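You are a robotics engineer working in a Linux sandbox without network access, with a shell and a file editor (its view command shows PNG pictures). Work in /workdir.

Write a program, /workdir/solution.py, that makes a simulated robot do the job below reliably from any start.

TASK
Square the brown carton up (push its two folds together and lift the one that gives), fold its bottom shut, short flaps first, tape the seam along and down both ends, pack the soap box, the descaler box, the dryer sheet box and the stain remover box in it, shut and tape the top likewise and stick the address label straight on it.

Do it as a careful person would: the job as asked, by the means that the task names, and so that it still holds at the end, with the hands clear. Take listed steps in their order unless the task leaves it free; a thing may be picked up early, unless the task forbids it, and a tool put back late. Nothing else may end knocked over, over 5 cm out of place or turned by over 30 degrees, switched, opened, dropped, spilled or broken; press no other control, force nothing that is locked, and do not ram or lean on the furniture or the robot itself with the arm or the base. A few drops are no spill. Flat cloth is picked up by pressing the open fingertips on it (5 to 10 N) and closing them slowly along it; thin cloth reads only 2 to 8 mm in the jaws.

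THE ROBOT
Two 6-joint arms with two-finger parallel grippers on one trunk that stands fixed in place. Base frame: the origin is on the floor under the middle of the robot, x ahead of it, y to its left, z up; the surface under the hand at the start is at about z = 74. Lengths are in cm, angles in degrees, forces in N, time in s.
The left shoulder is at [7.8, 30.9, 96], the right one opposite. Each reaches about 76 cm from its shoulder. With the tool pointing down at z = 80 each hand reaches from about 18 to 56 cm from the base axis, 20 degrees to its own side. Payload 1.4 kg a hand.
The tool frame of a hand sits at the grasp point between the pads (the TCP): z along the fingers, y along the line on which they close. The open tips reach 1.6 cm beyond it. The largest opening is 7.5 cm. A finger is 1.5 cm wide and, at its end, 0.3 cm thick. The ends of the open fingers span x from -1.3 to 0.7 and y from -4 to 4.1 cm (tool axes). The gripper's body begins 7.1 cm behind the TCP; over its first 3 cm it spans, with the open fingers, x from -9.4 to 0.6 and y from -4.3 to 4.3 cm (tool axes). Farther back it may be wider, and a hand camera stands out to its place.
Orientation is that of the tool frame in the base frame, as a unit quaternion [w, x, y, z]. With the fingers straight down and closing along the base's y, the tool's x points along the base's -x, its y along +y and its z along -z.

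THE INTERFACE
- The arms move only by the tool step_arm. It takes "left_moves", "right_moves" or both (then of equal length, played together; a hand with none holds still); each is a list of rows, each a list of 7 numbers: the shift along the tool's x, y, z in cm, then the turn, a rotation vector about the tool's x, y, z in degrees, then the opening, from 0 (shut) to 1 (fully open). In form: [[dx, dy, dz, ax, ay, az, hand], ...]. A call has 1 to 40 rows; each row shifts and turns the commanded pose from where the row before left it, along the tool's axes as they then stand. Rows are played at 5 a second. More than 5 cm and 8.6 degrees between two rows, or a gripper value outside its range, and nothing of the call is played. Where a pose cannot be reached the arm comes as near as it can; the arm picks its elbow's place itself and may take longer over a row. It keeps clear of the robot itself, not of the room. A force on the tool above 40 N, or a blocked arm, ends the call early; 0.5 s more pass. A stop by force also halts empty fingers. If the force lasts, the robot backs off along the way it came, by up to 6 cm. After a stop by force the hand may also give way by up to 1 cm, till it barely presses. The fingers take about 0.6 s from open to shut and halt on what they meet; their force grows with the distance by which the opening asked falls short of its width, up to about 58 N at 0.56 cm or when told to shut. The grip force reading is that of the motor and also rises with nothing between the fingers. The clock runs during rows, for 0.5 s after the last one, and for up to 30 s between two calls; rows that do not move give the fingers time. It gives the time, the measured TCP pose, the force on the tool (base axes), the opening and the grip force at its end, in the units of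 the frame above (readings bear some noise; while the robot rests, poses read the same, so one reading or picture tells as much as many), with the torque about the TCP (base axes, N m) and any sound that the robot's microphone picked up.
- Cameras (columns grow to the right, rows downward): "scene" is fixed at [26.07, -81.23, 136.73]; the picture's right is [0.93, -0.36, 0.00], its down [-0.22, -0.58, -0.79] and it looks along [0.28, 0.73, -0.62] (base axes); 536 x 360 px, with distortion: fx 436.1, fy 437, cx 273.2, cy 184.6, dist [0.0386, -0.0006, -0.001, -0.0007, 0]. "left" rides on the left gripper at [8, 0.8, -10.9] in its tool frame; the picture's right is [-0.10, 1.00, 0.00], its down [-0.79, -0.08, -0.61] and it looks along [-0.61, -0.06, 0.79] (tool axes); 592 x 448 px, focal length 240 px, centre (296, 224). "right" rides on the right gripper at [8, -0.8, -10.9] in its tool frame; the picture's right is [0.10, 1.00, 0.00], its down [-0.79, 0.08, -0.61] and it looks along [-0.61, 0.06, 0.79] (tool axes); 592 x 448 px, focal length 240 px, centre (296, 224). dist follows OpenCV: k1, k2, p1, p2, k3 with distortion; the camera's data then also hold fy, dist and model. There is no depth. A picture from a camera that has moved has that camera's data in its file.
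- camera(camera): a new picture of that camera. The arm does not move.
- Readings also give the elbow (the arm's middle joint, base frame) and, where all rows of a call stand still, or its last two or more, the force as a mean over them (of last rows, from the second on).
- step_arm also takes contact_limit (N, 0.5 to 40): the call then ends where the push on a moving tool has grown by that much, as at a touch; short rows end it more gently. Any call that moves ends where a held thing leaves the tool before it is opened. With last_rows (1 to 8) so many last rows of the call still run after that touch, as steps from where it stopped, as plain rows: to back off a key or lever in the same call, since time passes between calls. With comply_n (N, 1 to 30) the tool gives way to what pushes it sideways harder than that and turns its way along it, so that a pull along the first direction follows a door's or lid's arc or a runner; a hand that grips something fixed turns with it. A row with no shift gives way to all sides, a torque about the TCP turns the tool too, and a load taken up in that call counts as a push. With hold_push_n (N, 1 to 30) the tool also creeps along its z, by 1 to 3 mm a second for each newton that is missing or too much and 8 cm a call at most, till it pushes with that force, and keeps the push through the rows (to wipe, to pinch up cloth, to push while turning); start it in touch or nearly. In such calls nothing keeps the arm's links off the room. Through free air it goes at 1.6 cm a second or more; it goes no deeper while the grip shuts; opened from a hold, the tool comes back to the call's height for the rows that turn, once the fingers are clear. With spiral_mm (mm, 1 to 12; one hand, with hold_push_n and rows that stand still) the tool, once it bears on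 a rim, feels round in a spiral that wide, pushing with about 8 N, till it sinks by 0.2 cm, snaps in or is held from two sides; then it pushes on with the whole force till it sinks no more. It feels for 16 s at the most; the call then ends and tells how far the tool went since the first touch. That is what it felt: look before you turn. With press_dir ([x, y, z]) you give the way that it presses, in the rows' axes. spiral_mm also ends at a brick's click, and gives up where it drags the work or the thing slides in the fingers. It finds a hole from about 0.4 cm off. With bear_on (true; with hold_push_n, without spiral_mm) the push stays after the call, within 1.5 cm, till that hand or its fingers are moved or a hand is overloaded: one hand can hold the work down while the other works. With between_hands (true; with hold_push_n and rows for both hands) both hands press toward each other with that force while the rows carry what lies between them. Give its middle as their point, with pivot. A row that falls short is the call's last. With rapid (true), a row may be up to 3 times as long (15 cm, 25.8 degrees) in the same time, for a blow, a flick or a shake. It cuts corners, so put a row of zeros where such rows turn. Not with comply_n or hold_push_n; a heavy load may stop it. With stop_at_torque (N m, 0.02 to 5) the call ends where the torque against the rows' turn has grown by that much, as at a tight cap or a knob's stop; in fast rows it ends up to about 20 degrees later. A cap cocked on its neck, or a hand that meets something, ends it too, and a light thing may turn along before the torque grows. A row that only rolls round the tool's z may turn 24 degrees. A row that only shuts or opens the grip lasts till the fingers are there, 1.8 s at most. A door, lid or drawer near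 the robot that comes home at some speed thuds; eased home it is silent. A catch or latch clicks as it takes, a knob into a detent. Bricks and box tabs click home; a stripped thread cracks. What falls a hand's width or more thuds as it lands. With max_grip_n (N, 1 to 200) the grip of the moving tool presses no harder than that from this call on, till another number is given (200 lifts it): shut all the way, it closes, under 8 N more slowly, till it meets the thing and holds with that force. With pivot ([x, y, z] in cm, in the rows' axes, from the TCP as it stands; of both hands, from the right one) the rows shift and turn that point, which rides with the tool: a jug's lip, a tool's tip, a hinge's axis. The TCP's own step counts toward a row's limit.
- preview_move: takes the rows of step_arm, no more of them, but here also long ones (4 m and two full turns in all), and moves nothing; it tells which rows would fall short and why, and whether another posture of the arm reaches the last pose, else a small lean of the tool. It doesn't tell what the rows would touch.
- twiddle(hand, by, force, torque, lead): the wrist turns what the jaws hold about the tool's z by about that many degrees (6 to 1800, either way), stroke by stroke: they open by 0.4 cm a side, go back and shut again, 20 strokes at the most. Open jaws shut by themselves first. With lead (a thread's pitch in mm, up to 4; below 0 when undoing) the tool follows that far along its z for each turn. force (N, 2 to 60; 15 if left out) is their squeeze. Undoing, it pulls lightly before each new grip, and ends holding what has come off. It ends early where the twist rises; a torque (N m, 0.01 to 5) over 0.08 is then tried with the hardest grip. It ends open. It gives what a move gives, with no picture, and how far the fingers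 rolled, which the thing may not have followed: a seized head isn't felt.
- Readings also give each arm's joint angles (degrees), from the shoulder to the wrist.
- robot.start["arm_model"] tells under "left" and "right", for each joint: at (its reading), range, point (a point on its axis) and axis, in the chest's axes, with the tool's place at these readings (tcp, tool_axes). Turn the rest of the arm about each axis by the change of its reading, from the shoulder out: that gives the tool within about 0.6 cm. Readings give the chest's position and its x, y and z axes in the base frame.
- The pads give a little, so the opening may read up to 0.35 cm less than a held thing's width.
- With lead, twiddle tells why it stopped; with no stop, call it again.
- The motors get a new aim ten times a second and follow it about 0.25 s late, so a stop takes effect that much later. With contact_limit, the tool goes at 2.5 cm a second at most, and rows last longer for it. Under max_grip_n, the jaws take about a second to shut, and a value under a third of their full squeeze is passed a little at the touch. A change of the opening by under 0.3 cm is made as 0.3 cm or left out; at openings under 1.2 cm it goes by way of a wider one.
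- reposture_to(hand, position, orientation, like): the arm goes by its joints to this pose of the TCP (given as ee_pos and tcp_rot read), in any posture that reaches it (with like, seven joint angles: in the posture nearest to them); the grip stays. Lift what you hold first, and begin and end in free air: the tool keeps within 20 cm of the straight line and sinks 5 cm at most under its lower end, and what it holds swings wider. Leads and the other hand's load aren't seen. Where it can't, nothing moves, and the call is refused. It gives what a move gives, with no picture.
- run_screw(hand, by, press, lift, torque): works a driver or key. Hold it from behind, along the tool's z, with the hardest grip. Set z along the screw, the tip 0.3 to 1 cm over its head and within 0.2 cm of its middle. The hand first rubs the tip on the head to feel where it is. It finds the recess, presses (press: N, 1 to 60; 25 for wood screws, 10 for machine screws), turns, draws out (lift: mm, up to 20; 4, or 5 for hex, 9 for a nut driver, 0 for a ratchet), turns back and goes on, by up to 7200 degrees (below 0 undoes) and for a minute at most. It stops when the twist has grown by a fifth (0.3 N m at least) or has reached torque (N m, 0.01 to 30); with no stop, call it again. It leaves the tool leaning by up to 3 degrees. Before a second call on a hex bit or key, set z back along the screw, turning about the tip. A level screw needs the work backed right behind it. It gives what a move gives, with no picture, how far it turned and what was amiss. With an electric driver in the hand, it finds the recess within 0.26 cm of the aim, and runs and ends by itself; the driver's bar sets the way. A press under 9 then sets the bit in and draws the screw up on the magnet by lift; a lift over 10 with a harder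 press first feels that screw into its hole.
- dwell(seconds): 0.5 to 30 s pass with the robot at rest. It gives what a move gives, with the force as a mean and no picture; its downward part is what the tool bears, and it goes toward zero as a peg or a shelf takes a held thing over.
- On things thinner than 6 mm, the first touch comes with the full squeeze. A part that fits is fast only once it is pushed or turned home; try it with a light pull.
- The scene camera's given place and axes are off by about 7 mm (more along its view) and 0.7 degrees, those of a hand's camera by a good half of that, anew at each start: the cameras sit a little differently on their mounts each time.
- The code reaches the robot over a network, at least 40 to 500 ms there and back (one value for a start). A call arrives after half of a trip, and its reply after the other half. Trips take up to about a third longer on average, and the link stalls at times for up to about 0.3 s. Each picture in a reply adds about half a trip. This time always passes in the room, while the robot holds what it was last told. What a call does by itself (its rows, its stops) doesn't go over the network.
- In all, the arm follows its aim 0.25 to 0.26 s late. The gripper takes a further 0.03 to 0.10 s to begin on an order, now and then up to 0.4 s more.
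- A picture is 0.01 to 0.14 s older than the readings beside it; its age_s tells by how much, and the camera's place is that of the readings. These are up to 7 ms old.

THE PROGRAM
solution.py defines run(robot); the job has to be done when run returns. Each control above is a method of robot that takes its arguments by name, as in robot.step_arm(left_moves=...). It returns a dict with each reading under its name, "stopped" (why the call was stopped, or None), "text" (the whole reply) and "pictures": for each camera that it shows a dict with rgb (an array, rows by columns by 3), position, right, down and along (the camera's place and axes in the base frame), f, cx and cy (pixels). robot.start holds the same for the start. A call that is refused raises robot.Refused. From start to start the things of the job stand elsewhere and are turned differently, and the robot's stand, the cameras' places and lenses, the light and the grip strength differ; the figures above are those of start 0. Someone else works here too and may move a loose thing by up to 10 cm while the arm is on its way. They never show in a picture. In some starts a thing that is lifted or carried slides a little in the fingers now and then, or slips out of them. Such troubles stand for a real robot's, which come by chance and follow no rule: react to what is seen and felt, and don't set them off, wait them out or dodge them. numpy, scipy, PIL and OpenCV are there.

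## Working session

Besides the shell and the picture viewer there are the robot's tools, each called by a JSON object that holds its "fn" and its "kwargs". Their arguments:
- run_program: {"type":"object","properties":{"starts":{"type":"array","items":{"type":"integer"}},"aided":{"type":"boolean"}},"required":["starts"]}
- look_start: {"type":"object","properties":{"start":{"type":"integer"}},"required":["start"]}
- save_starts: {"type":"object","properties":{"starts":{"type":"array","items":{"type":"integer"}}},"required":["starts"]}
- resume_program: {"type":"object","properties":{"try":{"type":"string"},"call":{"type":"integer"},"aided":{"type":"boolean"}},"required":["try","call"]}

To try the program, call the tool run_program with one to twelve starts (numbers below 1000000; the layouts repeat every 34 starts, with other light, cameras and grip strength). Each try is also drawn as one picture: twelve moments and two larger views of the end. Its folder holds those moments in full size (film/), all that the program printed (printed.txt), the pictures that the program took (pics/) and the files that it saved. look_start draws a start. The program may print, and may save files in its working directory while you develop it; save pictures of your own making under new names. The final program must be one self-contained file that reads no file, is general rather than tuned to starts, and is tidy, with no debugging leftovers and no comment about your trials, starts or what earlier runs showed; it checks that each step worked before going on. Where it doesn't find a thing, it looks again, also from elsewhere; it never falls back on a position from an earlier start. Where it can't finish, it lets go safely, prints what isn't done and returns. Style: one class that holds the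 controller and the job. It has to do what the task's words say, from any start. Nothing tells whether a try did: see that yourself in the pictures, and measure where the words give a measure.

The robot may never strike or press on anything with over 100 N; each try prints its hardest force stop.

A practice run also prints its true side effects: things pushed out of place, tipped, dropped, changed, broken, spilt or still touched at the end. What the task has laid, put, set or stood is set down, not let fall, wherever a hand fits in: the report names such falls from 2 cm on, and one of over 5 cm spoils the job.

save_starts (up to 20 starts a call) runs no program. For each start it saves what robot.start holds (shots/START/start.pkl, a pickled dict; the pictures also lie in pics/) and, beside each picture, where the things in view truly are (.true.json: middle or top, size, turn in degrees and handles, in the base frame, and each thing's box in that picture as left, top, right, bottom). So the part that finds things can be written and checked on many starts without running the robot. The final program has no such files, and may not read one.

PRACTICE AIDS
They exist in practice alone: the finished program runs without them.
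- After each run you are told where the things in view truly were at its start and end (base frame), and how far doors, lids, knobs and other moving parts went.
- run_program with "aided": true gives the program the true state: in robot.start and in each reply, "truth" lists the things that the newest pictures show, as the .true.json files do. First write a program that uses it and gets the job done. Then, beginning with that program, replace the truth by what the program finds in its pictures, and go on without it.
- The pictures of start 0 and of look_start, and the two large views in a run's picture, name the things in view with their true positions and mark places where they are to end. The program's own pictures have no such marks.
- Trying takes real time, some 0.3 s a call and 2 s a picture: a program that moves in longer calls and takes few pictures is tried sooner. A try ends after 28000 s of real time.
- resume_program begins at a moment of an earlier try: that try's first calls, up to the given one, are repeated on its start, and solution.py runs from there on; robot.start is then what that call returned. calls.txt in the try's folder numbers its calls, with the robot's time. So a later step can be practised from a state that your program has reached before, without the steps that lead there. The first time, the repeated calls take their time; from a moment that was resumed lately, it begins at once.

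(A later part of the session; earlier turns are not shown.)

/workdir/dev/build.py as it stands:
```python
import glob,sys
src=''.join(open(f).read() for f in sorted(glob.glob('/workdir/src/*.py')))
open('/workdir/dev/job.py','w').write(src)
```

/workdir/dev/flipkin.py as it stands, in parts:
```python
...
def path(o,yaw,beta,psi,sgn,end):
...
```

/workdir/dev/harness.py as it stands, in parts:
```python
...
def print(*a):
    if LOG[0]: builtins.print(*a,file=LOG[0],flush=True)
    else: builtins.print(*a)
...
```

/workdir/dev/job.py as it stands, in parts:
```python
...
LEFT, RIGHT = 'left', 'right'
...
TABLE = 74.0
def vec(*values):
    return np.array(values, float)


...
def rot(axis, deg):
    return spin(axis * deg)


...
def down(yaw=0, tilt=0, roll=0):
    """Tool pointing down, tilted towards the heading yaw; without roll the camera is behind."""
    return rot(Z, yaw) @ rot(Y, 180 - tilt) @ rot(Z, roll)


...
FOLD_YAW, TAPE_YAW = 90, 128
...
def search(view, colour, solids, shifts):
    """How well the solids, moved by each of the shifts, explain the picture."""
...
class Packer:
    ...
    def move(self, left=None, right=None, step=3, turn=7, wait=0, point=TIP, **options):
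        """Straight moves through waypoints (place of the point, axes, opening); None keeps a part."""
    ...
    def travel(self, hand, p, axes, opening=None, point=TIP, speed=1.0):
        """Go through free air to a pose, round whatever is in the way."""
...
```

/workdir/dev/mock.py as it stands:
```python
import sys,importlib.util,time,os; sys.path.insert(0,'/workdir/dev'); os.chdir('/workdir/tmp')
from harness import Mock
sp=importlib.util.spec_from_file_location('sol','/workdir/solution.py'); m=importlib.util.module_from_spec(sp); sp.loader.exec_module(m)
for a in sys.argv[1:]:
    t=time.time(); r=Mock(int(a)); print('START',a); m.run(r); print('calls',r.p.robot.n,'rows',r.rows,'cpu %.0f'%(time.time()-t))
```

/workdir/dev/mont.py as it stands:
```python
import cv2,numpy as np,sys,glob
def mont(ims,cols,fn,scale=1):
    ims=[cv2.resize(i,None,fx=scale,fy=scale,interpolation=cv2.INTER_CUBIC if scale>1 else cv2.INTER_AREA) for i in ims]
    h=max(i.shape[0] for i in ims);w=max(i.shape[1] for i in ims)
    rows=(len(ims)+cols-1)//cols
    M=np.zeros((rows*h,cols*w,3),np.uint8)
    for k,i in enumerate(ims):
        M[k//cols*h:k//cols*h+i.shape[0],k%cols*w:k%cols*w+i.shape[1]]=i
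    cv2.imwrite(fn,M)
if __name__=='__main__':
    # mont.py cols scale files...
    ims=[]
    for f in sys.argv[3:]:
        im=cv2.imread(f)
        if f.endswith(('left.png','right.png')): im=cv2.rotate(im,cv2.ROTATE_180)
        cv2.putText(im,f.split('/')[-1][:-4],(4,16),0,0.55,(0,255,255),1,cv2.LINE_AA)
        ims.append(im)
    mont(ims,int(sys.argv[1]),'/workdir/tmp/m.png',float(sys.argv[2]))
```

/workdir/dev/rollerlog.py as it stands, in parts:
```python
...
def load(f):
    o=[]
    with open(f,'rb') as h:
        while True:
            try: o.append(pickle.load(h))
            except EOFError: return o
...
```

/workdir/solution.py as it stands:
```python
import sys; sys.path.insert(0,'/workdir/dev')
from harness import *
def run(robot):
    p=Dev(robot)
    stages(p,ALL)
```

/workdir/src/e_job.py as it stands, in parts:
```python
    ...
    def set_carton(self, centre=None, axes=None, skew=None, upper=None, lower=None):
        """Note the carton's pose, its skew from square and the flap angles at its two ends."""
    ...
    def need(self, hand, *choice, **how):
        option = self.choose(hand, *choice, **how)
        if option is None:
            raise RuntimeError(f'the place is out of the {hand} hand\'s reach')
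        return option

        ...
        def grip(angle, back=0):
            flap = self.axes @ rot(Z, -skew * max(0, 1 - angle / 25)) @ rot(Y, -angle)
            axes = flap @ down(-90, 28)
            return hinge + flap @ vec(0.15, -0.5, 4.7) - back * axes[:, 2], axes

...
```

```bash
cd /workdir; export OMP_NUM_THREADS=1 OPENBLAS_NUM_THREADS=1; cat > dev/ed.py <<'E'
"""tiny edit helper: with Edit('e_job') as e: e.rep(a,b); e.between(a,b,new)"""
class Edit:
    def __init__(s,name): s.f=name if '/' in name else f'/workdir/src/{name}.py'; s.s=open(s.f).read()
    def __enter__(s): return s
    def rep(s,a,b,n=1):
        assert s.s.count(a)==n or (n==0 and a in s.s),(s.s.count(a),a)
        s.s=s.s.replace(a,b)
    def between(s,a,b,new):
        assert s.s.count(a)==1,(s.s.count(a),a)
        i=s.s.index(a); j=s.s.index(b,i+1); s.s=s.s[:i]+new+s.s[j:]
    def __exit__(s,t,*a):
        if t is None:
            open(s.f,'w').write(s.s); exec(open('/workdir/dev/build.py').read(),{})
E
cat > tmp/e.py <<'E'
import sys; sys.path.insert(0,'/workdir/dev')
from ed import Edit
with Edit('e_job') as e:
    e.between("        def grip(angle, back=0):","        self.travel(RIGHT, *grip(self.upper[0], 5)",'''        def grip(angle, back=0, tilt=None):
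            flap = self.axes @ rot(Z, -skew * max(0, 1 - angle / 25)) @ rot(Y, -angle)
            axes = flap @ down(-90, tilt or outward)
            return hinge + flap @ vec(0.15, 6.5 - (tilt or outward) / 4, 4.7) - back * axes[:, 2], axes

        outward = self.need(RIGHT, [(0.5 * (tilt - 28), tilt) for tilt in (28, 32, 36, 42)],
                            lambda tilt: [(*grip(self.upper[0], 5, tilt), 0.6)], ('carton', 'arm'))
''')
    e.rep("self.set_carton(vec(*self.folding_spot[:2], TABLE + reach), rot(Z, FOLD_YAW))","self.set_carton(vec(self.folding_spot[0], -13, TABLE + reach), rot(Z, FOLD_YAW))")
    e.rep("self.move(right=grip(self.upper[0], 6))","self.move(right=grip(self.upper[0], 5.5))")
E
python tmp/e.py;  (timeout 550 python dev/mock.py 22 > tmp/ma.txt 2>&1 & timeout 550 python dev/mock.py 9 > tmp/mb.txt 2>&1; wait); cat tmp/ma.txt tmp/mb.txt | cut -c1-170
```

```text
START 22
   edge 35 spot [ 45. -21.] gun [ 64.1 -56.9   3.8] flat [ 50.2 -22.1  74.5] 93
   chose gun_rest take_gun right cost 4.9 base [np.float64(4.31)]
calls 391 rows 3483 cpu 40
START 9
   edge 35 spot [ 45.  -20.1] gun [ 66.6 -39.6  23.7] flat [ 48.7 -18.9  74.5] 112
   chose gun_rest take_gun right cost 4.2 base [np.float64(3.86)]
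calls 381 rows 3394 cpu 31
```

{"fn": "run_program", "kwargs": {"starts": [3,16,8,22,7], "aided": true}}

```text
start 3: the program ran to its end; ended at 245 s after 137 calls; force stops 0; side effects: none; picture: runs/073_start3/film.png
truly, at the start (base frame, cm): brown carton middle [42.4, -1.5, 74.2], turned -90.0 degrees; soap box middle [29.6, 16.2, 75.6], turned 169.0 degrees; brown carton inside top [37.9, -1.5, 81.8], turned -90.0 degrees; descaler box middle [44.7, 35.2, 76.1], turned 68.0 degrees; dryer sheet box middle [46.5, 22.9, 75.8], turned 116.0 degrees; stain remover box middle [57.9, 13.4, 75.8], turned -13.0 degrees; address label middle [56.9, 25.5, 81.5], turned -90.0 degrees; brown carton back bottom flap middle [33.5, -16.5, 75.1], turned to 0.0 degrees (shut 90.0, open 0.0); brown carton front bottom flap middle [33.5, -1.5, 74.2], turned to 0.0 degrees (shut 90.0, open 0.0); brown carton left bottom flap middle [33.9, 1.5, 74.8], turned to 0.0 degrees (shut 90.0, open 0.0); brown carton right bottom flap middle [33.9, -19.5, 74.4], turned to -0.0 degrees (shut 90.0, open 0.0); brown carton back wall middle [42.4, -16.5, 75.1], turned to 178.0 degrees (shut 90.0, open 0.0); brown carton left wall middle [42.4, 1.5, 74.8], turned to 2.0 degrees (shut 90.0, open 0.0); brown carton right wall middle [42.4, -19.5, 74.4], turned to 2.0 degrees (shut 90.0, open 0.0); brown carton back top flap middle [51.3, -16.5, 75.1], turned to 0.0 degrees (shut 90.0, open 0.0); brown carton front top flap middle [51.3, -1.5, 74.2], turned to 0.0 degrees (shut 90.0, open 0.0)
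truly, at the end (base frame, cm): brown carton middle [36.1, -24.8, 86.6], turned -52.0 degrees; soap box middle [29.6, 16.2, 75.6], turned 169.0 degrees; brown carton inside top [42.2, -20.2, 91.1], turned -52.0 degrees; descaler box middle [44.7, 35.2, 76.1], turned 68.0 degrees; dryer sheet box middle [46.5, 22.9, 75.8], turned 116.0 degrees; stain remover box middle [57.9, 13.4, 75.8], turned -13.0 degrees; address label middle [56.9, 25.5, 81.5], turned -90.0 degrees; brown carton left bottom flap middle [38.0, -14.7, 91.6], turned to 86.6 degrees (shut 90.0, open 0.0); brown carton left wall middle [35.7, -11.7, 86.6], turned to 89.7 degrees (shut 90.0, open 0.0); brown carton back bottom flap middle [46.5, -16.9, 94.8], turned to 36.4 degrees (shut 90.0, open 0.0); brown carton front bottom flap middle [38.2, -23.2, 94.5], turned to 43.6 degrees (shut 90.0, open 0.0); brown carton back wall middle [48.3, -15.5, 86.6], turned to 90.3 degrees (shut 90.0, open 0.0); brown carton left top flap middle [35.7, -11.8, 78.2], turned to 1.1 degrees (shut 90.0, open 0.0); brown carton right bottom flap middle [46.4, -25.6, 91.6], turned to 86.1 degrees (shut 90.0, open 0.0); brown carton back top flap middle [48.3, -15.5, 77.8], turned to 0.5 degrees (shut 90.0, open 0.0); brown carton front top flap middle [36.1, -24.8, 77.8], turned to 0.2 degrees (shut 90.0, open 0.0)
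truly, parts that move: brown carton back bottom flap turns from 90 (shut) to 0 (open) degrees: 0 at the start, -1.7 to 65.2 on the way, 36.4 at the end; brown carton front bottom flap turns from 90 (shut) to 0 (open) degrees: 0 at the start, -1.6 to 90.3 on the way, 43.6 at the end; brown carton left bottom flap turns from 90 (shut) to 0 (open) degrees: 0 at the start, -0.1 to 130.1 on the way, 86.6 at the end; brown carton right bottom flap turns from 90 (shut) to 0 (open) degrees: -0 at the start, -0 to 119.2 on the way, 86.1 at the end; brown carton back wall turns from 90 (shut) to 0 (open) degrees: 178 at the start, 45 to 178 on the way, 90.3 at the end; brown carton left wall turns from 90 (shut) to 0 (open) degrees: 2 at the start, 2 to 135 on the way, 89.7 at the end; brown carton right wall turns from 90 (shut) to 0 (open) degrees: 2 at the start, 2 to 135 on the way, 89.7 at the end; brown carton back top flap turns from 90 (shut) to 0 (open) degrees: 0 at the start, -2.9 to 2.8 on the way, 0.5 at the end
FAILED tape_seam the right arm was stopped on its way

start 16: the program ran to its end; ended at 466 s after 228 calls; force stops 0; side effects: none; picture: runs/073_start16/film.png
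truly, at the start (base frame, cm): brown carton middle [44.5, -6.7, 74.2], turned -117.0 degrees; soap box middle [42.7, 13.0, 75.6], turned 82.0 degrees; brown carton inside top [40.5, -4.7, 81.8], turned -117.0 degrees; descaler box middle [38.8, 26.7, 76.1], turned 29.0 degrees; dryer sheet box middle [59.0, 9.3, 75.8], turned 103.0 degrees; stain remover box middle [63.9, -8.3, 75.8], turned -77.0 degrees; address label middle [50.2, 27.6, 81.5], turned -104.0 degrees; label feeder middle [52.7, 27.0, 77.7], turned -104.0 degrees; brown carton left bottom flap middle [38.3, -0.2, 74.8], turned to 0.0 degrees (shut 90.0, open 0.0); brown carton front bottom flap middle [36.6, -2.7, 74.2], turned to 0.0 degrees (shut 90.0, open 0.0); brown carton right wall middle [36.3, -22.8, 74.4], turned to 2.0 degrees (shut 90.0, open 0.0); red tape gun middle [51.0, -44.9, 76.9], turned 24.0 degrees; brown carton right top flap middle [43.9, -26.6, 74.4], turned to -0.0 degrees (shut 90.0, open 0.0); brown carton right bottom flap middle [28.8, -18.9, 74.4], turned to -0.0 degrees (shut 90.0, open 0.0); brown carton left wall middle [45.9, -4.0, 74.8], turned to 2.0 degrees (shut 90.0, open 0.0); brown carton back wall middle [37.7, -20.1, 75.1], turned to 178.0 degrees (shut 90.0, open 0.0)
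truly, at the end (base frame, cm): brown carton middle [49.0, -20.7, 79.2], turned -91.0 degrees; soap box middle [43.6, 14.7, 75.6], turned 81.0 degrees; descaler box middle [38.8, 26.7, 76.1], turned 29.0 degrees; dryer sheet box middle [38.4, 36.9, 75.8], turned -180.0 degrees; stain remover box middle [63.9, -8.3, 75.8], turned -77.0 degrees; address label middle [50.2, 27.6, 81.5], turned -104.0 degrees; brown carton right top flap middle [41.2, -31.3, 87.7], turned to -0.0 degrees (shut 90.0, open 0.0); brown carton left top flap middle [41.5, -10.0, 87.7], turned to 1.0 degrees (shut 90.0, open 0.0); brown carton back top flap middle [33.7, -20.6, 88.1], turned to 0.5 degrees (shut 90.0, open 0.0); brown carton right wall middle [41.2, -31.3, 79.2], turned to 89.7 degrees (shut 90.0, open 0.0); brown carton front top flap middle [49.0, -20.7, 88.1], turned to 0.8 degrees (shut 90.0, open 0.0); brown carton left wall middle [41.5, -10.0, 79.2], turned to 89.7 degrees (shut 90.0, open 0.0); brown carton back wall middle [33.7, -20.6, 79.2], turned to 90.3 degrees (shut 90.0, open 0.0); brown carton back bottom flap middle [37.5, -20.6, 74.2], turned to 90.2 degrees (shut 90.0, open 0.0); brown carton left bottom flap middle [41.5, -13.8, 74.6], turned to 89.9 degrees (shut 90.0, open 0.0); red tape gun middle [51.7, -45.4, 76.9], turned 43.0 degrees
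truly, parts that move: brown carton left bottom flap turns from 90 (shut) to 0 (open) degrees: 0 at the start, -0.5 to 126.4 on the way, 89.9 at the end; brown carton front bottom flap turns from 90 (shut) to 0 (open) degrees: 0 at the start, -1.6 to 90.3 on the way, 90.2 at the end; brown carton right wall turns from 90 (shut) to 0 (open) degrees: 2 at the start, 2 to 135 on the way, 89.7 at the end; brown carton right top flap turns from 90 (shut) to 0 (open) degrees: -0 at the start, -0 to -0 on the way, -0 at the end; brown carton right bottom flap turns from 90 (shut) to 0 (open) degrees: -0 at the start, -1.4 to 127.5 on the way, 89.9 at the end; brown carton left wall turns from 90 (shut) to 0 (open) degrees: 2 at the start, 2 to 135 on the way, 89.7 at the end; brown carton back wall turns from 90 (shut) to 0 (open) degrees: 178 at the start, 45 to 178 on the way, 90.3 at the end; brown carton back bottom flap turns from 90 (shut) to 0 (open) degrees: 0 at the start, -1.4 to 90.3 on the way, 90.2 at the end
FAILED turn_over the carton is not standing as it should

start 8: the program ran to its end; ended at 1144 s after 570 calls; force stops 0; side effects: none; picture: runs/073_start8/film.png
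truly, at the start (base frame, cm): brown carton middle [42.9, -9.0, 74.2], turned -62.0 degrees; soap box middle [52.6, 30.5, 75.6], turned 129.0 degrees; brown carton inside top [39.0, -11.1, 81.8], turned -62.0 degrees; descaler box middle [39.1, 27.6, 76.1], turned -132.0 degrees; dryer sheet box middle [44.3, 13.9, 75.8], turned -144.0 degrees; stain remover box middle [62.4, -6.6, 75.8], turned 93.0 degrees; address label middle [66.0, 19.8, 81.5], turned -112.0 degrees; pump housing middle [42.5, 51.0, 77.2], turned -90.0 degrees; brown carton back bottom flap middle [42.1, -26.4, 75.1], turned to 0.0 degrees (shut 90.0, open 0.0); brown carton right bottom flap middle [43.9, -28.8, 74.4], turned to -0.0 degrees (shut 90.0, open 0.0); red tape gun middle [55.4, -46.5, 76.9], turned 22.0 degrees; pump gasket middle [49.9, 71.0, 81.3], turned -90.0 degrees; scrap tray middle [54.4, 52.0, 75.2], turned -90.0 degrees; brown carton back wall middle [50.0, -22.2, 75.1], turned to 178.0 degrees (shut 90.0, open 0.0); brown carton front bottom flap middle [35.1, -13.1, 74.2], turned to 0.0 degrees (shut 90.0, open 0.0); brown carton left bottom flap middle [34.0, -10.3, 74.8], turned to 0.0 degrees (shut 90.0, open 0.0)
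truly, at the end (base frame, cm): brown carton middle [55.6, -10.5, 79.2], turned -91.0 degrees; dryer sheet box middle [51.4, -14.9, 76.5], turned 90.0 degrees; address label middle [42.3, -11.8, 86.2], turned 179.0 degrees; brown carton left top flap middle [47.9, -3.2, 84.0], turned to 88.7 degrees (shut 90.0, open 0.0); brown carton left wall middle [48.1, 0.6, 79.2], turned to 92.0 degrees (shut 90.0, open 0.0); brown carton back top flap middle [43.3, -9.7, 86.6], turned to 53.0 degrees (shut 90.0, open 0.0); red tape gun middle [56.7, -45.3, 76.9], turned 23.0 degrees; brown carton back wall middle [40.2, -9.6, 79.2], turned to 88.0 degrees (shut 90.0, open 0.0); brown carton front top flap middle [53.7, -10.4, 87.6], turned to 29.8 degrees (shut 90.0, open 0.0); brown carton back bottom flap middle [44.0, -9.7, 74.2], turned to 90.0 degrees (shut 90.0, open 0.0); brown carton right top flap middle [47.9, -16.9, 84.1], turned to 87.9 degrees (shut 90.0, open 0.0); brown carton front bottom flap middle [51.8, -10.4, 74.2], turned to 90.0 degrees (shut 90.0, open 0.0); brown carton right wall middle [47.7, -20.7, 79.2], turned to 92.0 degrees (shut 90.0, open 0.0); label feeder middle [68.4, 18.9, 77.7], turned -112.0 degrees; carton leaflet middle [83.1, -11.5, 87.3], turned -89.0 degrees
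truly, parts that move: brown carton back bottom flap turns from 90 (shut) to 0 (open) degrees: 0 at the start, -3 to 90.3 on the way, 90 at the end; brown carton right bottom flap turns from 90 (shut) to 0 (open) degrees: -0 at the start, -0 to 126.6 on the way, 89.7 at the end; brown carton back wall turns from 90 (shut) to 0 (open) degrees: 178 at the start, 45 to 178 on the way, 88 at the end; brown carton front bottom flap turns from 90 (shut) to 0 (open) degrees: 0 at the start, -2.9 to 90.3 on the way, 90 at the end; brown carton left bottom flap turns from 90 (shut) to 0 (open) degrees: 0 at the start, -0.1 to 126.7 on the way, 89.9 at the end; brown carton left wall turns from 90 (shut) to 0 (open) degrees: 2 at the start, 2 to 135 on the way, 92 at the end; brown carton left top flap turns from 90 (shut) to 0 (open) degrees: 0 at the start, -3.4 to 130 on the way, 88.7 at the end; brown carton front top flap turns from 90 (shut) to 0 (open) degrees: 0 at the start, 0 to 64.2 on the way, 29.8 at the end

start 22: the program ran to its end; ended at 262 s after 139 calls; force stops 0; side effects: parcel back bottom is still touched; picture: runs/073_start22/film.png
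truly, at the start (base frame, cm): brown carton middle [49.8, -14.7, 74.2], turned -87.0 degrees; soap box middle [40.0, 23.3, 75.6], turned -100.0 degrees; brown carton inside top [45.4, -14.9, 81.8], turned -87.0 degrees; descaler box middle [56.0, 4.8, 76.1], turned 112.0 degrees; dryer sheet box middle [42.9, 5.3, 75.8], turned 142.0 degrees; stain remover box middle [68.8, -19.2, 75.8], turned -118.0 degrees; address label middle [72.8, 7.4, 81.5], turned -65.0 degrees; brown carton front bottom flap middle [41.0, -15.1, 74.2], turned to 0.0 degrees (shut 90.0, open 0.0); brown carton left bottom flap middle [41.2, -12.0, 74.8], turned to 0.0 degrees (shut 90.0, open 0.0); brown carton back bottom flap middle [41.6, -30.0, 75.1], turned to 0.0 degrees (shut 90.0, open 0.0); pump housing middle [47.5, 41.0, 77.2], turned -90.0 degrees; brown carton left wall middle [49.7, -11.6, 74.8], turned to 2.0 degrees (shut 90.0, open 0.0); brown carton back wall middle [50.5, -29.6, 75.1], turned to 178.0 degrees (shut 90.0, open 0.0); brown carton left top flap middle [58.2, -11.3, 74.8], turned to 0.0 degrees (shut 90.0, open 0.0); brown carton front top flap middle [58.7, -14.3, 74.2], turned to 0.0 degrees (shut 90.0, open 0.0); brown carton back top flap middle [59.4, -29.2, 75.1], turned to 0.0 degrees (shut 90.0, open 0.0)
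truly, at the end (base frame, cm): brown carton middle [37.6, -6.7, 86.5], turned -88.0 degrees; soap box middle [40.0, 23.3, 75.6], turned -100.0 degrees; brown carton inside top [44.9, -6.5, 91.7], turned -88.0 degrees; descaler box middle [55.8, 19.5, 76.1], turned 119.0 degrees; dryer sheet box middle [46.9, 12.5, 75.8], turned -151.0 degrees; stain remover box middle [68.8, -19.2, 75.8], turned -118.0 degrees; address label middle [72.8, 7.4, 81.5], turned -65.0 degrees; brown carton left bottom flap middle [44.4, 0.1, 92.9], turned to 74.3 degrees (shut 90.0, open 0.0); brown carton back bottom flap middle [50.9, -7.1, 96.4], turned to 18.8 degrees (shut 90.0, open 0.0); brown carton front bottom flap middle [36.7, -6.8, 95.4], turned to -1.5 degrees (shut 90.0, open 0.0); brown carton right bottom flap middle [45.2, -13.7, 92.0], turned to 88.0 degrees (shut 90.0, open 0.0); brown carton left wall middle [45.0, 3.8, 87.3], turned to 87.4 degrees (shut 90.0, open 0.0); brown carton back wall middle [52.9, -7.0, 87.9], turned to 92.6 degrees (shut 90.0, open 0.0); brown carton front top flap middle [38.9, -6.6, 77.8], turned to 7.1 degrees (shut 90.0, open 0.0); brown carton right wall middle [45.6, -17.5, 87.2], turned to 87.4 degrees (shut 90.0, open 0.0); brown carton left top flap middle [45.7, 3.8, 78.8], turned to 1.1 degrees (shut 90.0, open 0.0)
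truly, parts that move: brown carton front bottom flap turns from 90 (shut) to 0 (open) degrees: 0 at the start, -4.5 to 0.7 on the way, -1.5 at the end; brown carton left bottom flap turns from 90 (shut) to 0 (open) degrees: 0 at the start, 0 to 120.3 on the way, 74.3 at the end; brown carton back bottom flap turns from 90 (shut) to 0 (open) degrees: 0 at the start, -2.3 to 19.6 on the way, 18.8 at the end; brown carton left wall turns from 90 (shut) to 0 (open) degrees: 2 at the start, 2 to 135 on the way, 87.4 at the end; brown carton back wall turns from 90 (shut) to 0 (open) degrees: 178 at the start, 45 to 178 on the way, 92.6 at the end; brown carton left top flap turns from 90 (shut) to 0 (open) degrees: 0 at the start, 0 to 2 on the way, 1.1 at the end; brown carton front top flap turns from 90 (shut) to 0 (open) degrees: 0 at the start, 0 to 13.8 on the way, 7.1 at the end; brown carton back top flap turns from 90 (shut) to 0 (open) degrees: 0 at the start, -2.4 to 1.4 on the way, 0.6 at the end
FAILED fold_flaps the far flap stuck

start 7: the program ran to its end; ended at 484 s after 260 calls; force stops 0; side effects: none; picture: runs/073_start7/film.png
truly, at the start (base frame, cm): brown carton middle [37.4, -11.5, 74.2], turned -90.0 degrees; soap box middle [35.1, 4.5, 75.6], turned -27.0 degrees; brown carton inside top [32.9, -11.5, 81.8], turned -90.0 degrees; descaler box middle [23.8, 4.6, 76.1], turned -94.0 degrees; dryer sheet box middle [41.5, 18.4, 75.8], turned -179.0 degrees; stain remover box middle [54.8, -13.0, 75.8], turned 73.0 degrees; address label middle [51.9, 15.5, 81.5], turned -90.0 degrees; pump housing middle [32.5, 46.0, 77.2], turned -90.0 degrees; brown carton front bottom flap middle [28.5, -11.5, 74.2], turned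 to 0.0 degrees (shut 90.0, open 0.0); brown carton left bottom flap middle [28.9, -8.5, 74.8], turned to 0.0 degrees (shut 90.0, open 0.0); brown carton back bottom flap middle [28.5, -26.5, 75.1], turned to 0.0 degrees (shut 90.0, open 0.0); brown carton left wall middle [37.4, -8.5, 74.8], turned to 2.0 degrees (shut 90.0, open 0.0); brown carton back wall middle [37.4, -26.5, 75.1], turned to 178.0 degrees (shut 90.0, open 0.0); brown carton right bottom flap middle [28.9, -29.5, 74.4], turned to -0.0 degrees (shut 90.0, open 0.0); brown carton right wall middle [37.4, -29.5, 74.4], turned to 2.0 degrees (shut 90.0, open 0.0); brown carton left top flap middle [45.9, -8.5, 74.8], turned to 0.0 degrees (shut 90.0, open 0.0)
truly, at the end (base frame, cm): brown carton middle [49.6, -20.5, 79.2], turned -91.0 degrees; soap box middle [30.0, 22.5, 75.6], turned 61.0 degrees; brown carton inside top [41.9, -20.4, 74.8], turned -91.0 degrees; descaler box middle [23.5, 6.9, 76.1], turned -87.0 degrees; dryer sheet box middle [41.5, 18.4, 75.8], turned -179.0 degrees; stain remover box middle [44.5, 28.4, 75.8], turned 178.0 degrees; address label middle [51.9, 15.5, 81.5], turned -90.0 degrees; brown carton right top flap middle [41.8, -31.2, 87.7], turned to -0.0 degrees (shut 90.0, open 0.0); brown carton left top flap middle [42.0, -9.9, 87.7], turned to 1.0 degrees (shut 90.0, open 0.0); brown carton back top flap middle [34.3, -20.5, 88.1], turned to 1.0 degrees (shut 90.0, open 0.0); brown carton right wall middle [41.8, -31.2, 79.3], turned to 89.4 degrees (shut 90.0, open 0.0); brown carton front top flap middle [49.6, -20.5, 88.1], turned to 0.6 degrees (shut 90.0, open 0.0); brown carton left wall middle [42.0, -9.8, 79.3], turned to 89.4 degrees (shut 90.0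, open 0.0); brown carton back wall middle [34.2, -20.5, 79.3], turned to 90.6 degrees (shut 90.0, open 0.0); red tape gun middle [42.7, -51.4, 76.9], turned 27.0 degrees; brown carton back bottom flap middle [38.0, -20.5, 74.2], turned to 89.9 degrees (shut 90.0, open 0.0)
truly, parts that move: brown carton front bottom flap turns from 90 (shut) to 0 (open) degrees: 0 at the start, -2.3 to 90.3 on the way, 90.2 at the end; brown carton left bottom flap turns from 90 (shut) to 0 (open) degrees: 0 at the start, 0 to 130.5 on the way, 89.8 at the end; brown carton back bottom flap turns from 90 (shut) to 0 (open) degrees: 0 at the start, -3.7 to 90 on the way, 89.9 at the end; brown carton left wall turns from 90 (shut) to 0 (open) degrees: 2 at the start, 2 to 135 on the way, 89.4 at the end; brown carton back wall turns from 90 (shut) to 0 (open) degrees: 178 at the start, 45 to 178 on the way, 90.6 at the end; brown carton right bottom flap turns from 90 (shut) to 0 (open) degrees: -0 at the start, -0.8 to 130.5 on the way, 89.9 at the end; brown carton right wall turns from 90 (shut) to 0 (open) degrees: 2 at the start, 2 to 135 on the way, 89.4 at the end; brown carton left top flap turns from 90 (shut) to 0 (open) degrees: 0 at the start, 0 to 1.8 on the way, 1 at the end
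FAILED turn_over the carton is not standing as it should
```

```bash
cd /workdir; cat > dev/out.sh <<'E'
#!/bin/bash
# dev/out.sh RUN_startK from to : compact log between two call numbers
cd /workdir/runs; python3 - "$@" <<'P'
import sys,re
a=int(sys.argv[2]) if len(sys.argv)>2 else 0; b=int(sys.argv[3]) if len(sys.argv)>3 else 9999; n=0
L=open(sys.argv[1]+'/log.txt').read().split('\n')
if a<0: a=max(int(l.split()[0][1:]) for l in L if l.startswith('#'))+a
for l in L:
    if l.startswith('#'):
        n=int(l.split()[0][1:]); w=l.split(' '); fs=[f for f in w[1].split('/') if not f.startswith(('grip','go:'))]
        w[1]='/'.join(['T' if fs[0].startswith('travel') else fs[0]]+([fs[1].split(':')[0]] if len(fs)>1 and fs[0].startswith(('travel','carry','fold:','roll')) else [])); l=' '.join(w)
        if re.search('T/(look_round|go_and_look)',l) and '!!' not in l and '{' not in l: continue
        l=re.sub(r' uz-?[01]\b','',l); l=re.sub(r' w-?(0|1|89|90|91)\b','',l); l=re.sub(r'\[ +','[',l); l=re.sub(r' +',' ',l)
    if a<=n<=b and not l.startswith('CKPT'): print(l[:260])
P
E
dev/out.sh 073_start3 -16; dev/out.sh 073_start22 -22; grep -h 'low carton\|FAILED' runs/073_start{16,7}/log.txt
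```

```text
#123 T/grasp_gun R[36.7 -44.7 83.3] e0.5 F3 g7.50 C[42.2 -20.2 86.6] y128 sk0 bB36 fB44 lB87 rB86 
   saw gun moved [ 0.9 -0.7 -1.8] err [ 0.1 -0.   0.5] q0.76
#126 grasp_gun:1169 R[42.6 -44.1 74.9] e0.1 F1 g7.50 C[42.2 -20.2 86.6] y128 sk0 bB36 fB44 lB87 rB86 
#127 grasp_gun:1170 R[42.8 -44.2 75. ] e0.3 F0 g2.18 C[42.2 -20.2 86.6] y128 sk0 bB36 fB44 lB87 rB86 
#128 slide_gun:1193 R[46.3 -48.2 75.3] e0.6 F1 g2.18 C[42.2 -20.2 86.6] y128 sk0 bB36 fB44 lB87 
#129 release_gun:1175 R[46.1 -48.1 75.1] e0.4 F1 g7.46 C[42.2 -20.2 86.6] y128 sk0 bB36 fB44 lB87 
#130 release_gun:1176 R[42.1 -52.3 82.9] e0.4 F1 g7.46 C[42.2 -20.1 86.6] y128 sk0 bB36 fB44 lB87 rB86 
#131 T/grasp_gun R[44.7 -49.4 84.2] e0.2 F1 g7.46 C[42.2 -20.1 86.6] y128 sk0 bB36 fB44 lB87 rB86 
   saw gun moved [-0.1 -0.2  1. ] err [-0.4  0.2  1.4] q0.86
#134 grasp_gun:1169 R[47.2 -47.2 75.3] e0.5 F1 g7.46 C[42.2 -20.2 86.6] y128 sk0 bB36 fB44 lB87 rB86 
#135 grasp_gun:1170 R[47.2 -47.2 75.2] e0.4 F1 g2.18 C[42.2 -20.2 86.6] y128 sk0 bB36 fB44 lB87 rB86 
#136 take_gun:1225 R[47.2 -47.1 86.5] e2.7 F4 g2.18 C[42.2 -20.2 86.6] y128 sk0 bB36 fB44 lB87 rB86 
#137 T/tape_seam R[54.8 -39.2 122.4] e0.2 F2 g0.00 C[42.2 -20.1 86.6] y128 sk0 bB36 fB44 lB87 rB86 {'stopped': 'stopped in row 40 (right hand): the held thing left the tool; the commanded pose is now the measured one', 'heard': 'thud', 'stopped in row 40 (righ
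FAILED tape_seam the right arm was stopped on its way

#117 fold:971/fold_flaps L[51.7 -0.7 95.5] e1.7 F7 g0.29 R[46.3 -14.3 94.7] e4.3 F11 g0.00 C[44.5 -6.3 86.6] y90 sk5 fB-4 lB62 rB41 
       fold t67 a56 r5.6 f10.3
#118 fold:988/fold_flaps L[51.7 -0.7 95.6] e1.7 F6 g0.29 R[46.1 -14.3 95.2] e2.6 F4 g0.00 C[44.5 -6.4 86.6] y90 sk5 fB-4 lB62 rB38 
#119 fold:971/fold_flaps L[51.7 -0.6 95.6] e1.6 F7 g0.29 R[45.9 -13.5 94.3] e4.6 F11 g0.00 C[44.4 -6.3 86.6] y90 sk4 fB-3 lB62 rB50 
       fold t74 a63 r6.0 f10.5
#120 fold:971/fold_flaps L[51.7 -0.6 95.5] e1.6 F6 g0.29 R[45.8 -13.2 93.9] e6.2 F15 g0.00 C[44.3 -6.3 86.6] y90 sk4 fB-3 lB62 rB56 
       fold t81 a68 r6.0 f12.0
#121 fold:988/fold_flaps L[51.4 -0.9 95.5] e1.4 F5 g0.29 R[44.4 -13. 94.8] e2.5 F4 g0.00 C[44. -6.6 86.6] y90 sk4 fB-3 lB62 rB53 
#122 fold:971/fold_flaps L[51.5 -0.8 95.5] e1.4 F6 g0.29 R[44.2 -12.5 93.9] e6.2 F15 g0.00 C[44. -6.6 86.6] y90 sk4 lB62 rB63 
       fold t86 a71 r6.9 f12.0
#123 fold:971/fold_flaps L[51.5 -1. 95.5] e1.3 F4 g0.29 R[43.6 -12.5 91.4] e5.4 F8 g0.00 C[43.8 -6.9 86.6] y89 sk3 ft3 lB62 rB98 
       fold t89 a93 r6.5 f11.2
#124 fold:988/fold_flaps L[51.4 -1.1 95.5] e1.3 F3 g0.29 R[43.2 -11.9 92.4] e1.9 F2 g0.00 C[43.9 -7. 86.6] y89 sk3 lB62 rB87 
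#125 fold:971/fold_flaps L[51.7 -0.9 95.5] e1.7 F2 g0.25 R[40.8 -13.7 87.8] e2.7 F4 g0.00 C[44.1 -7.9 86.6] y90 sk-3 fB-3 lB62 rB133 
       fold t111 a127 r6.2 f5.9
#126 fold_flaps:1117 L[50. -1.4 95.6] e2.5 F8 g0.32 C[43.7 -7.8 86.9] y91 sk4 bB14 fB-3 ft3 lB63 rB140 
       tipped 17
#127 fold_flaps:1123 R[42.3 -4.7 88.8] e0.8 F1 g0.00 C[43.8 -7.4 86.8] y91 sk4 bB14 fB-3 lB64 rB139 
#128 fold_flaps:1117 L[48.1 -0.6 96.9] e4.6 F19 g1.40 C[42.8 -6.9 87.7] y93 uz-2 w-84 sk4 bB15 fB-3 ft3 lB65 rB139 
       tipped 38
#129 fold_flaps:1122 L[49.7 -1.2 96.2] e3.0 F5 g0.32 C[44. -7.4 87.2] y91 w-86 sk4 bB15 fB-3 ft3 lB65 rB139 
#130 fold_flaps:1123 R[42.6 -14.2 89.3] e0.8 F2 g0.00 C[43.9 -7.2 87.2] y91 w-86 sk4 bB15 fB-3 ft3 lB66 rB139 
#131 fold_flaps:1117 L[47.6 -0.9 96.7] e4.6 F18 g1.12 C[42.7 -7. 87.4] y94 w-82 sk4 bB16 fB-4 ft11 lB66 rB139 
       tipped 38
#132 fold_flaps:1122 L[49.9 -1.4 96.5] e3.3 F4 g0.29 C[44.4 -7.3 87.4] y90 w-83 sk4 bB16 fB-3 ft5 lB67 rB139 
#133 fold_flaps:1123 R[42.2 -4.7 88.7] e0.7 F1 g0.00 C[44.5 -7.2 87.3] y90 w-84 sk4 bB16 fB-3 ft5 lB68 rB138 
#134 fold_flaps:1117 L[48.2 -0.7 97.1] e4.8 F19 g0.94 C[43.7 -6.7 87.9] y93 uz-2 w-80 sk4 bB18 fB-4 ft8 lB69 rB138 
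       tipped 39
#135 fold_flaps:1122 L[50.3 -1.2 96.3] e3.1 F3 g0.29 C[44.9 -7.1 87.4] y91 w-84 sk4 bB17 fB-4 ft6 lB69 rB138 
#136 fold_flaps:1123 R[42.6 -14. 89.4] e0.9 F1 g0.00 C[44.8 -7. 87.3] y91 w-84 sk4 bB18 fB-4 ft6 lB70 rB138 
#137 fold_flaps:1117 L[47.8 -0.9 96.6] e4.4 F18 g0.76 C[43.3 -6.7 87.4] y93 w-80 sk4 bB20 fB-4 ft14 lB70 rB138 
       tipped 38
#138 fold_flaps:1122 L[50.3 -1.3 96.3] e3.2 F3 g0.29 C[44.9 -7.2 87.4] y91 w-84 sk4 bB18 fB-3 ft8 lB71 rB136 
#139 fold_flaps:1123 R[42.5 -4.7 88.2] e0.5 F0 g0.00 C[45.3 -6.8 87.2] y92 w-85 sk3 bB19 ft7 lB74 rB88 
FAILED fold_flaps the far flap stuck

   low carton fit q0.38 [ 45.1 -21.3  94.8   2.2  -1.1  -0.4]
   low carton fit q0.38 [ 45.1 -21.3  95.    2.1  -1.   -0.4]
   low carton fit q0.51 [ 44.9 -20.8  93.7   0.3  -1.3  -0.8]
   low carton fit q0.56 [ 45.8 -21.3  90.2   0.5  -1.5  -0.4]
   low carton fit q0.53 [ 46.  -20.2  88.7  -2.   -1.2   0. ]
   low carton fit q0.53 [ 46.  -20.2  88.7  -2.1  -1.2   0.1]
FAILED turn_over the carton is not standing as it should
   low carton fit q0.51 [ 44.6 -20.9  89.8  -2.2  -2.7   1.6]
   low carton fit q0.47 [ 44.6 -20.9  90.1  -2.4  -2.9   1.4]
   low carton fit q0.51 [ 44.7 -21.5  87.9   0.3  -1.1  -1.9]
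   low carton fit q0.56 [ 44.7 -21.5  88.2   0.6  -1.2   1. ]
   low carton fit q0.49 [ 45.1 -20.4  86.8  -1.8  -0.4   1.5]
   low carton fit q0.48 [ 45.1 -20.4  86.8  -1.8  -0.5   1.2]
FAILED turn_over the carton is not standing as it should
```

View /workdir/runs/073_start8/film.png

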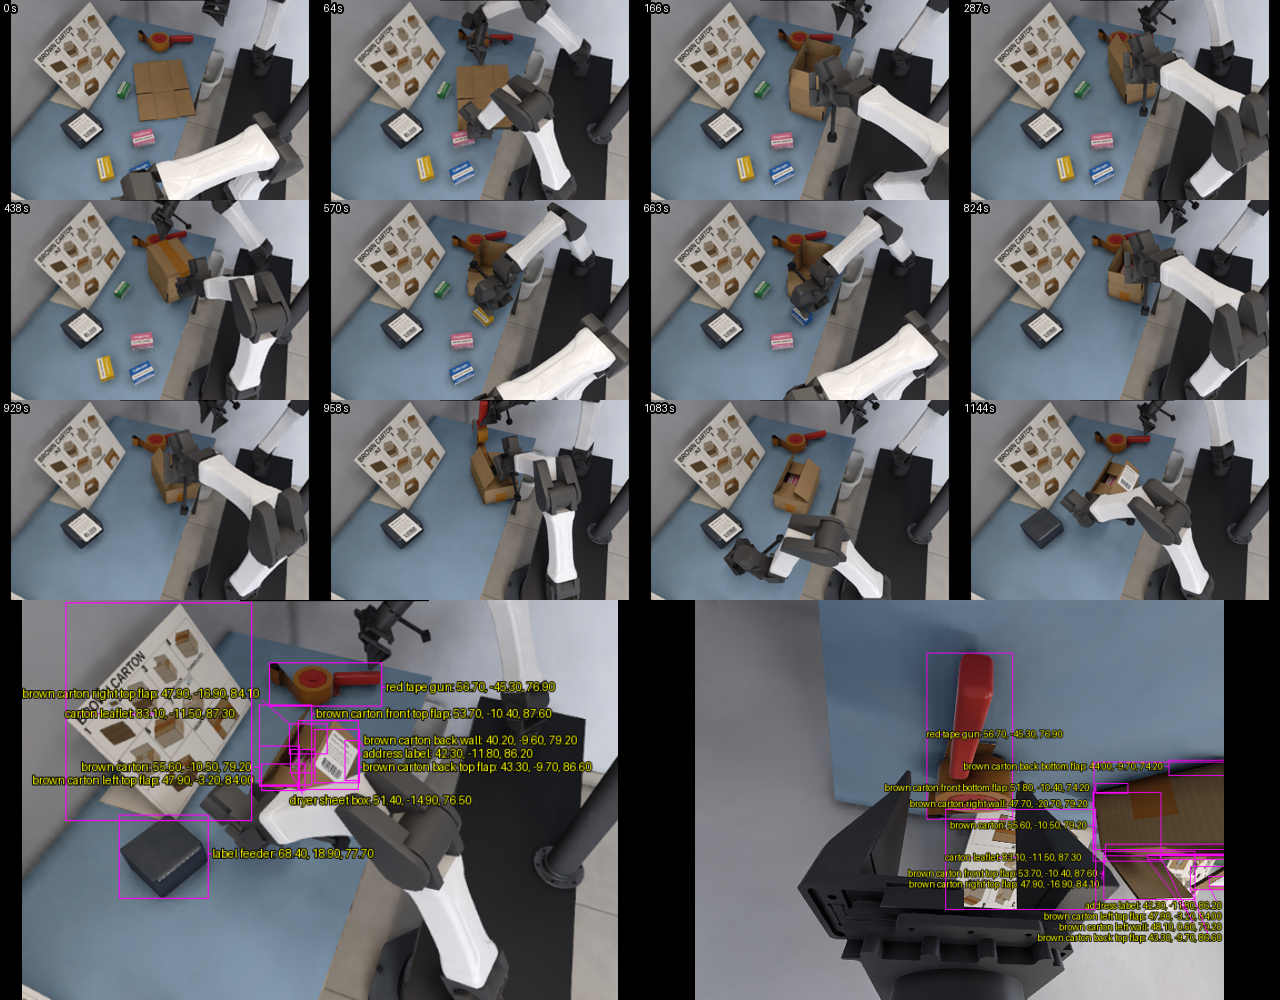

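```bash
cd /workdir; dev/out.sh 073_start16 -48 | cut -c1-170; python - <<'E'
import pickle
f=open('/workdir/runs/073_start3/log.pkl','rb')
while True:
    try: n,c,e,r=pickle.load(f)
    except EOFError: break
    if n>=136: print(n,[ (t['name'],t['centre'],t.get('yaw'),t.get('tilt')) for t in r['truth'] if 'gun' in t['name']])
E
```

```text
#177 roll:1247/tape_seam R[27.6 0.8 101.2] e1.9 F4 g2.18 C[41.2 -20.4 86.6] y128 sk0 
#178 roll:1247/tape_seam R[23.6 5.8 103.4] e1.8 F3 g2.18 C[41.2 -20.4 86.6] y128 sk0 {'heard': 'snap'}
#179 roll:1247/tape_seam R[25.8 3.1 109.5] e2.3 F5 g2.18 C[41.2 -20.4 86.6] y128 sk0 
#180 roll:1247/tape_seam R[32.2 -5.5 113.4] e2.9 F4 g2.18 C[41.2 -20.4 86.6] y128 sk0 
#181 tape_seam:1276 L[41.8 -5.1 96.8] e0.3 F1 g0.00 C[41.2 -20.4 86.6] y128 sk0 
#182 T/put_gun_down R[50.1 -50.7 90.6] e1.8 F6 g2.18 C[41.2 -20.4 86.6] y128 sk0 
#183 T/put_gun_down R[50.6 -49.8 87.5] e2.0 F3 g2.18 C[41.2 -20.4 86.6] y128 sk0 
#184 put_gun_down:1233 R[50.5 -49.8 77.3] e2.2 F5 g2.18 C[41.2 -20.4 86.6] y128 sk0 
#185 put_gun_down:1234 R[50.3 -49.8 75.3] e0.5 F1 g2.18 C[41.2 -20.4 86.6] y128 sk0 
#186 release_gun:1175 R[50.3 -49.8 75.3] e0.5 F1 g7.48 C[41.2 -20.4 86.6] y128 sk0 
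#187 release_gun:1176 R[47.8 -51.8 84.2] e0.6 F1 g7.48 C[41.2 -20.4 86.6] y128 sk0 
== turn_over
#188 T/carry L[32.2 -8.2 89.6] e0.6 F1 g0.00 C[41.2 -20.4 86.6] y128 sk0 
#189 T/carry R[50.2 -33.2 89.3] e0.1 F2 g0.00 C[41.2 -20.4 86.6] y128 sk0 
#190 carry:1314/shift L[34.6 -11.7 86. ] e1.1 F2 g0.00 R[47.6 -29.8 85.2] e0.9 F3 g0.00 C[41. -20.2 86.6] y128 sk0 
#191 carry:1316/shift L[34.7 -11.8 86. ] e3.7 F6 g0.00 R[47.6 -29.8 85.3] e2.8 F7 g0.00 C[41.1 -20.2 86.6] y128 sk0 
#192 carry:1316/shift L[34.4 -11.8 86. ] e4.0 F7 g0.00 R[47.2 -29.8 86. ] e2.8 F8 g0.00 C[40.7 -20.2 87. ] y128 uz-2 sk0 
#193 carry:1316/shift L[36.4 -10.1 86. ] e3.5 F7 g0.00 R[43.4 -31.2 86.3] e2.7 F7 g0.00 C[40. -20. 87.2] y111 uz-3 sk0 
#194 carry:1316/shift L[38.9 -9.7 86. ] e2.8 F8 g0.00 R[38.8 -31.9 86.3] e2.4 F7 g0.00 C[39. -20.2 87.3] y92 uz-3 sk0 
#195 carry:1316/shift L[39.1 -9.8 85.9] e2.5 F7 g0.00 R[39. -32. 85.8] e2.5 F5 g0.00 C[39.2 -20.4 87. ] y92 uz-2 sk0 
#196 carry:1317/shift L[39. -5.6 89. ] e0.2 F2 g0.00 R[38.9 -36.1 89. ] e0.4 F1 g0.00 C[39.2 -20.4 86.6] y92 sk0 
   saw carton: moved [0.2 0.1 0. ] err [ 0.  -0.4 -0.2] yaw 0.5 skew 0.1 flaps [90.3 90. ] q0.88
#202 T/carry L[38.7 -5.2 88.9] e0.5 F2 g0.00 C[39.1 -20.4 86.6] y92 sk0 
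#203 T/carry R[40. -36.3 89.3] e0.2 F1 g0.00 C[39.2 -20.4 86.6] y92 sk0 
#204 carry:1314/quarter_turn L[38.6 -9.6 86. ] e0.9 F2 g0.00 R[39.5 -31.9 85.5] e0.7 F3 g0.00 C[39.2 -20.5 86.6] y92 sk0 
#205 carry:1316/quarter_turn L[38.6 -9.7 86. ] e1.8 F4 g0.00 R[39.5 -31.8 85.4] e1.6 F3 g0.00 C[39.1 -20.5 86.6] y92 sk0 
#206 carry:1316/quarter_turn L[38.6 -9.8 86. ] e3.2 F8 g0.00 R[39.6 -31.8 85.6] e3.0 F8 g0.00 C[39.3 -20.5 86.7] y92 sk0 
#207 carry:1316/quarter_turn L[37.8 -9.7 86. ] e3.9 F6 g0.00 R[37.5 -31.7 86.5] e2.8 F6 g0.00 C[37.8 -20.3 87.2] y89 uz-3 sk0 
#208 carry:1316/quarter_turn L[36.7 -9.7 87.4] e4.6 F7 g0.00 R[37.5 -31.5 89. ] e2.4 F5 g0.00 C[37.3 -20.2 89. ] y92 uz-5 w-103 sk0 
#209 carry:1316/quarter_turn L[37.7 -9.9 89.6] e3.4 F6 g0.00 R[37.4 -31.7 89.1] e2.5 F6 g0.00 C[36.6 -20.6 86.9] y89 uz2 w113 sk0 
#210 carry:1316/quarter_turn L[37.7 -9.9 87.9] e2.9 F9 g0.00 R[37.7 -31.7 87.8] e2.3 F6 g0.00 C[36.6 -20.6 85.8] y90 w108 sk0 
#211 carry:1316/quarter_turn L[40.4 -9.7 84.1] e2.9 F7 g0.00 R[40.4 -31.6 84.3] e2.2 F5 g0.00 C[39.3 -20.5 82.1] y90 w109 sk0 
#212 carry:1316/quarter_turn L[43.1 -9.9 81.7] e2.7 F6 g0.00 R[42.9 -31.7 81.7] e2.4 F6 g0.00 C[41.3 -20.6 79.7] y89 w93 sk0 
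#213 carry:1317/quarter_turn L[43.2 -5.6 85.3] e0.3 F2 g0.00 R[43.1 -36. 85.6] e0.4 F2 g0.00 C[41.3 -20.7 79.2] y89 sk0 
   low carton fit q0.38 [ 45.1 -21.3  94.8   2.2  -1.1  -0.4]
   low carton fit q0.38 [ 45.1 -21.3  95.    2.1  -1.   -0.4]
   low carton fit q0.51 [ 44.9 -20.8  93.7   0.3  -1.3  -0.8]
   low carton fit q0.56 [ 45.8 -21.3  90.2   0.5  -1.5  -0.4]
   low carton fit q0.53 [ 46.  -20.2  88.7  -2.   -1.2   0. ]
   low carton fit q0.53 [ 46.  -20.2  88.7  -2.1  -1.2   0.1]
FAILED turn_over the carton is not standing as it should

136 [('red tape gun', [48.6, -43.1, 88.1], 48.0, 1)]
137 []
```

```bash
cd /workdir; ls runs/073_start3/film runs/073_start3/pics | head -60 | tr '\n' ' '; tail -3 runs/073_start3/calls.txt | cut -c1-300; python dev/mont.py 2 1 $(ls runs/073_start3/film/* | tail -4)
```

```text
runs/073_start3/film: 00_0s.png 01_20s.png 02_40s.png 03_62s.png 04_81s.png 05_99s.png 06_110s.png 07_133s.png 08_151s.png 09_189s.png 10_212s.png 11_245s.png  runs/073_start3/pics: 000_left.json 000_left.png 000_right.json 000_right.png 000_scene.json 000_scene.png 003_left.json 003_left.png 004_right.json 004_right.png 005_scene.json 005_scene.png 008_left.json 008_left.png 009_right.json 009_right.png 010_scene.json 010_scene.png 014_left.json 014_left.png 015_right.json 015_right.png 016_scene.json 016_scene.png 034_scene.json 034_scene.png 035_left.json 035_left.png 036_right.json 036_right.png 051_scene.json 051_scene.png 052_left.json 052_left.png 053_right.json 053_right.png 068_scene.json 068_scene.png 069_left.json 069_left.png 070_right.json 070_right.png 082_scene.json 082_scene.png 083_left.json 135 233.1 s step_arm
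136 235.5 s step_arm
137 244.8 s step_arm
```

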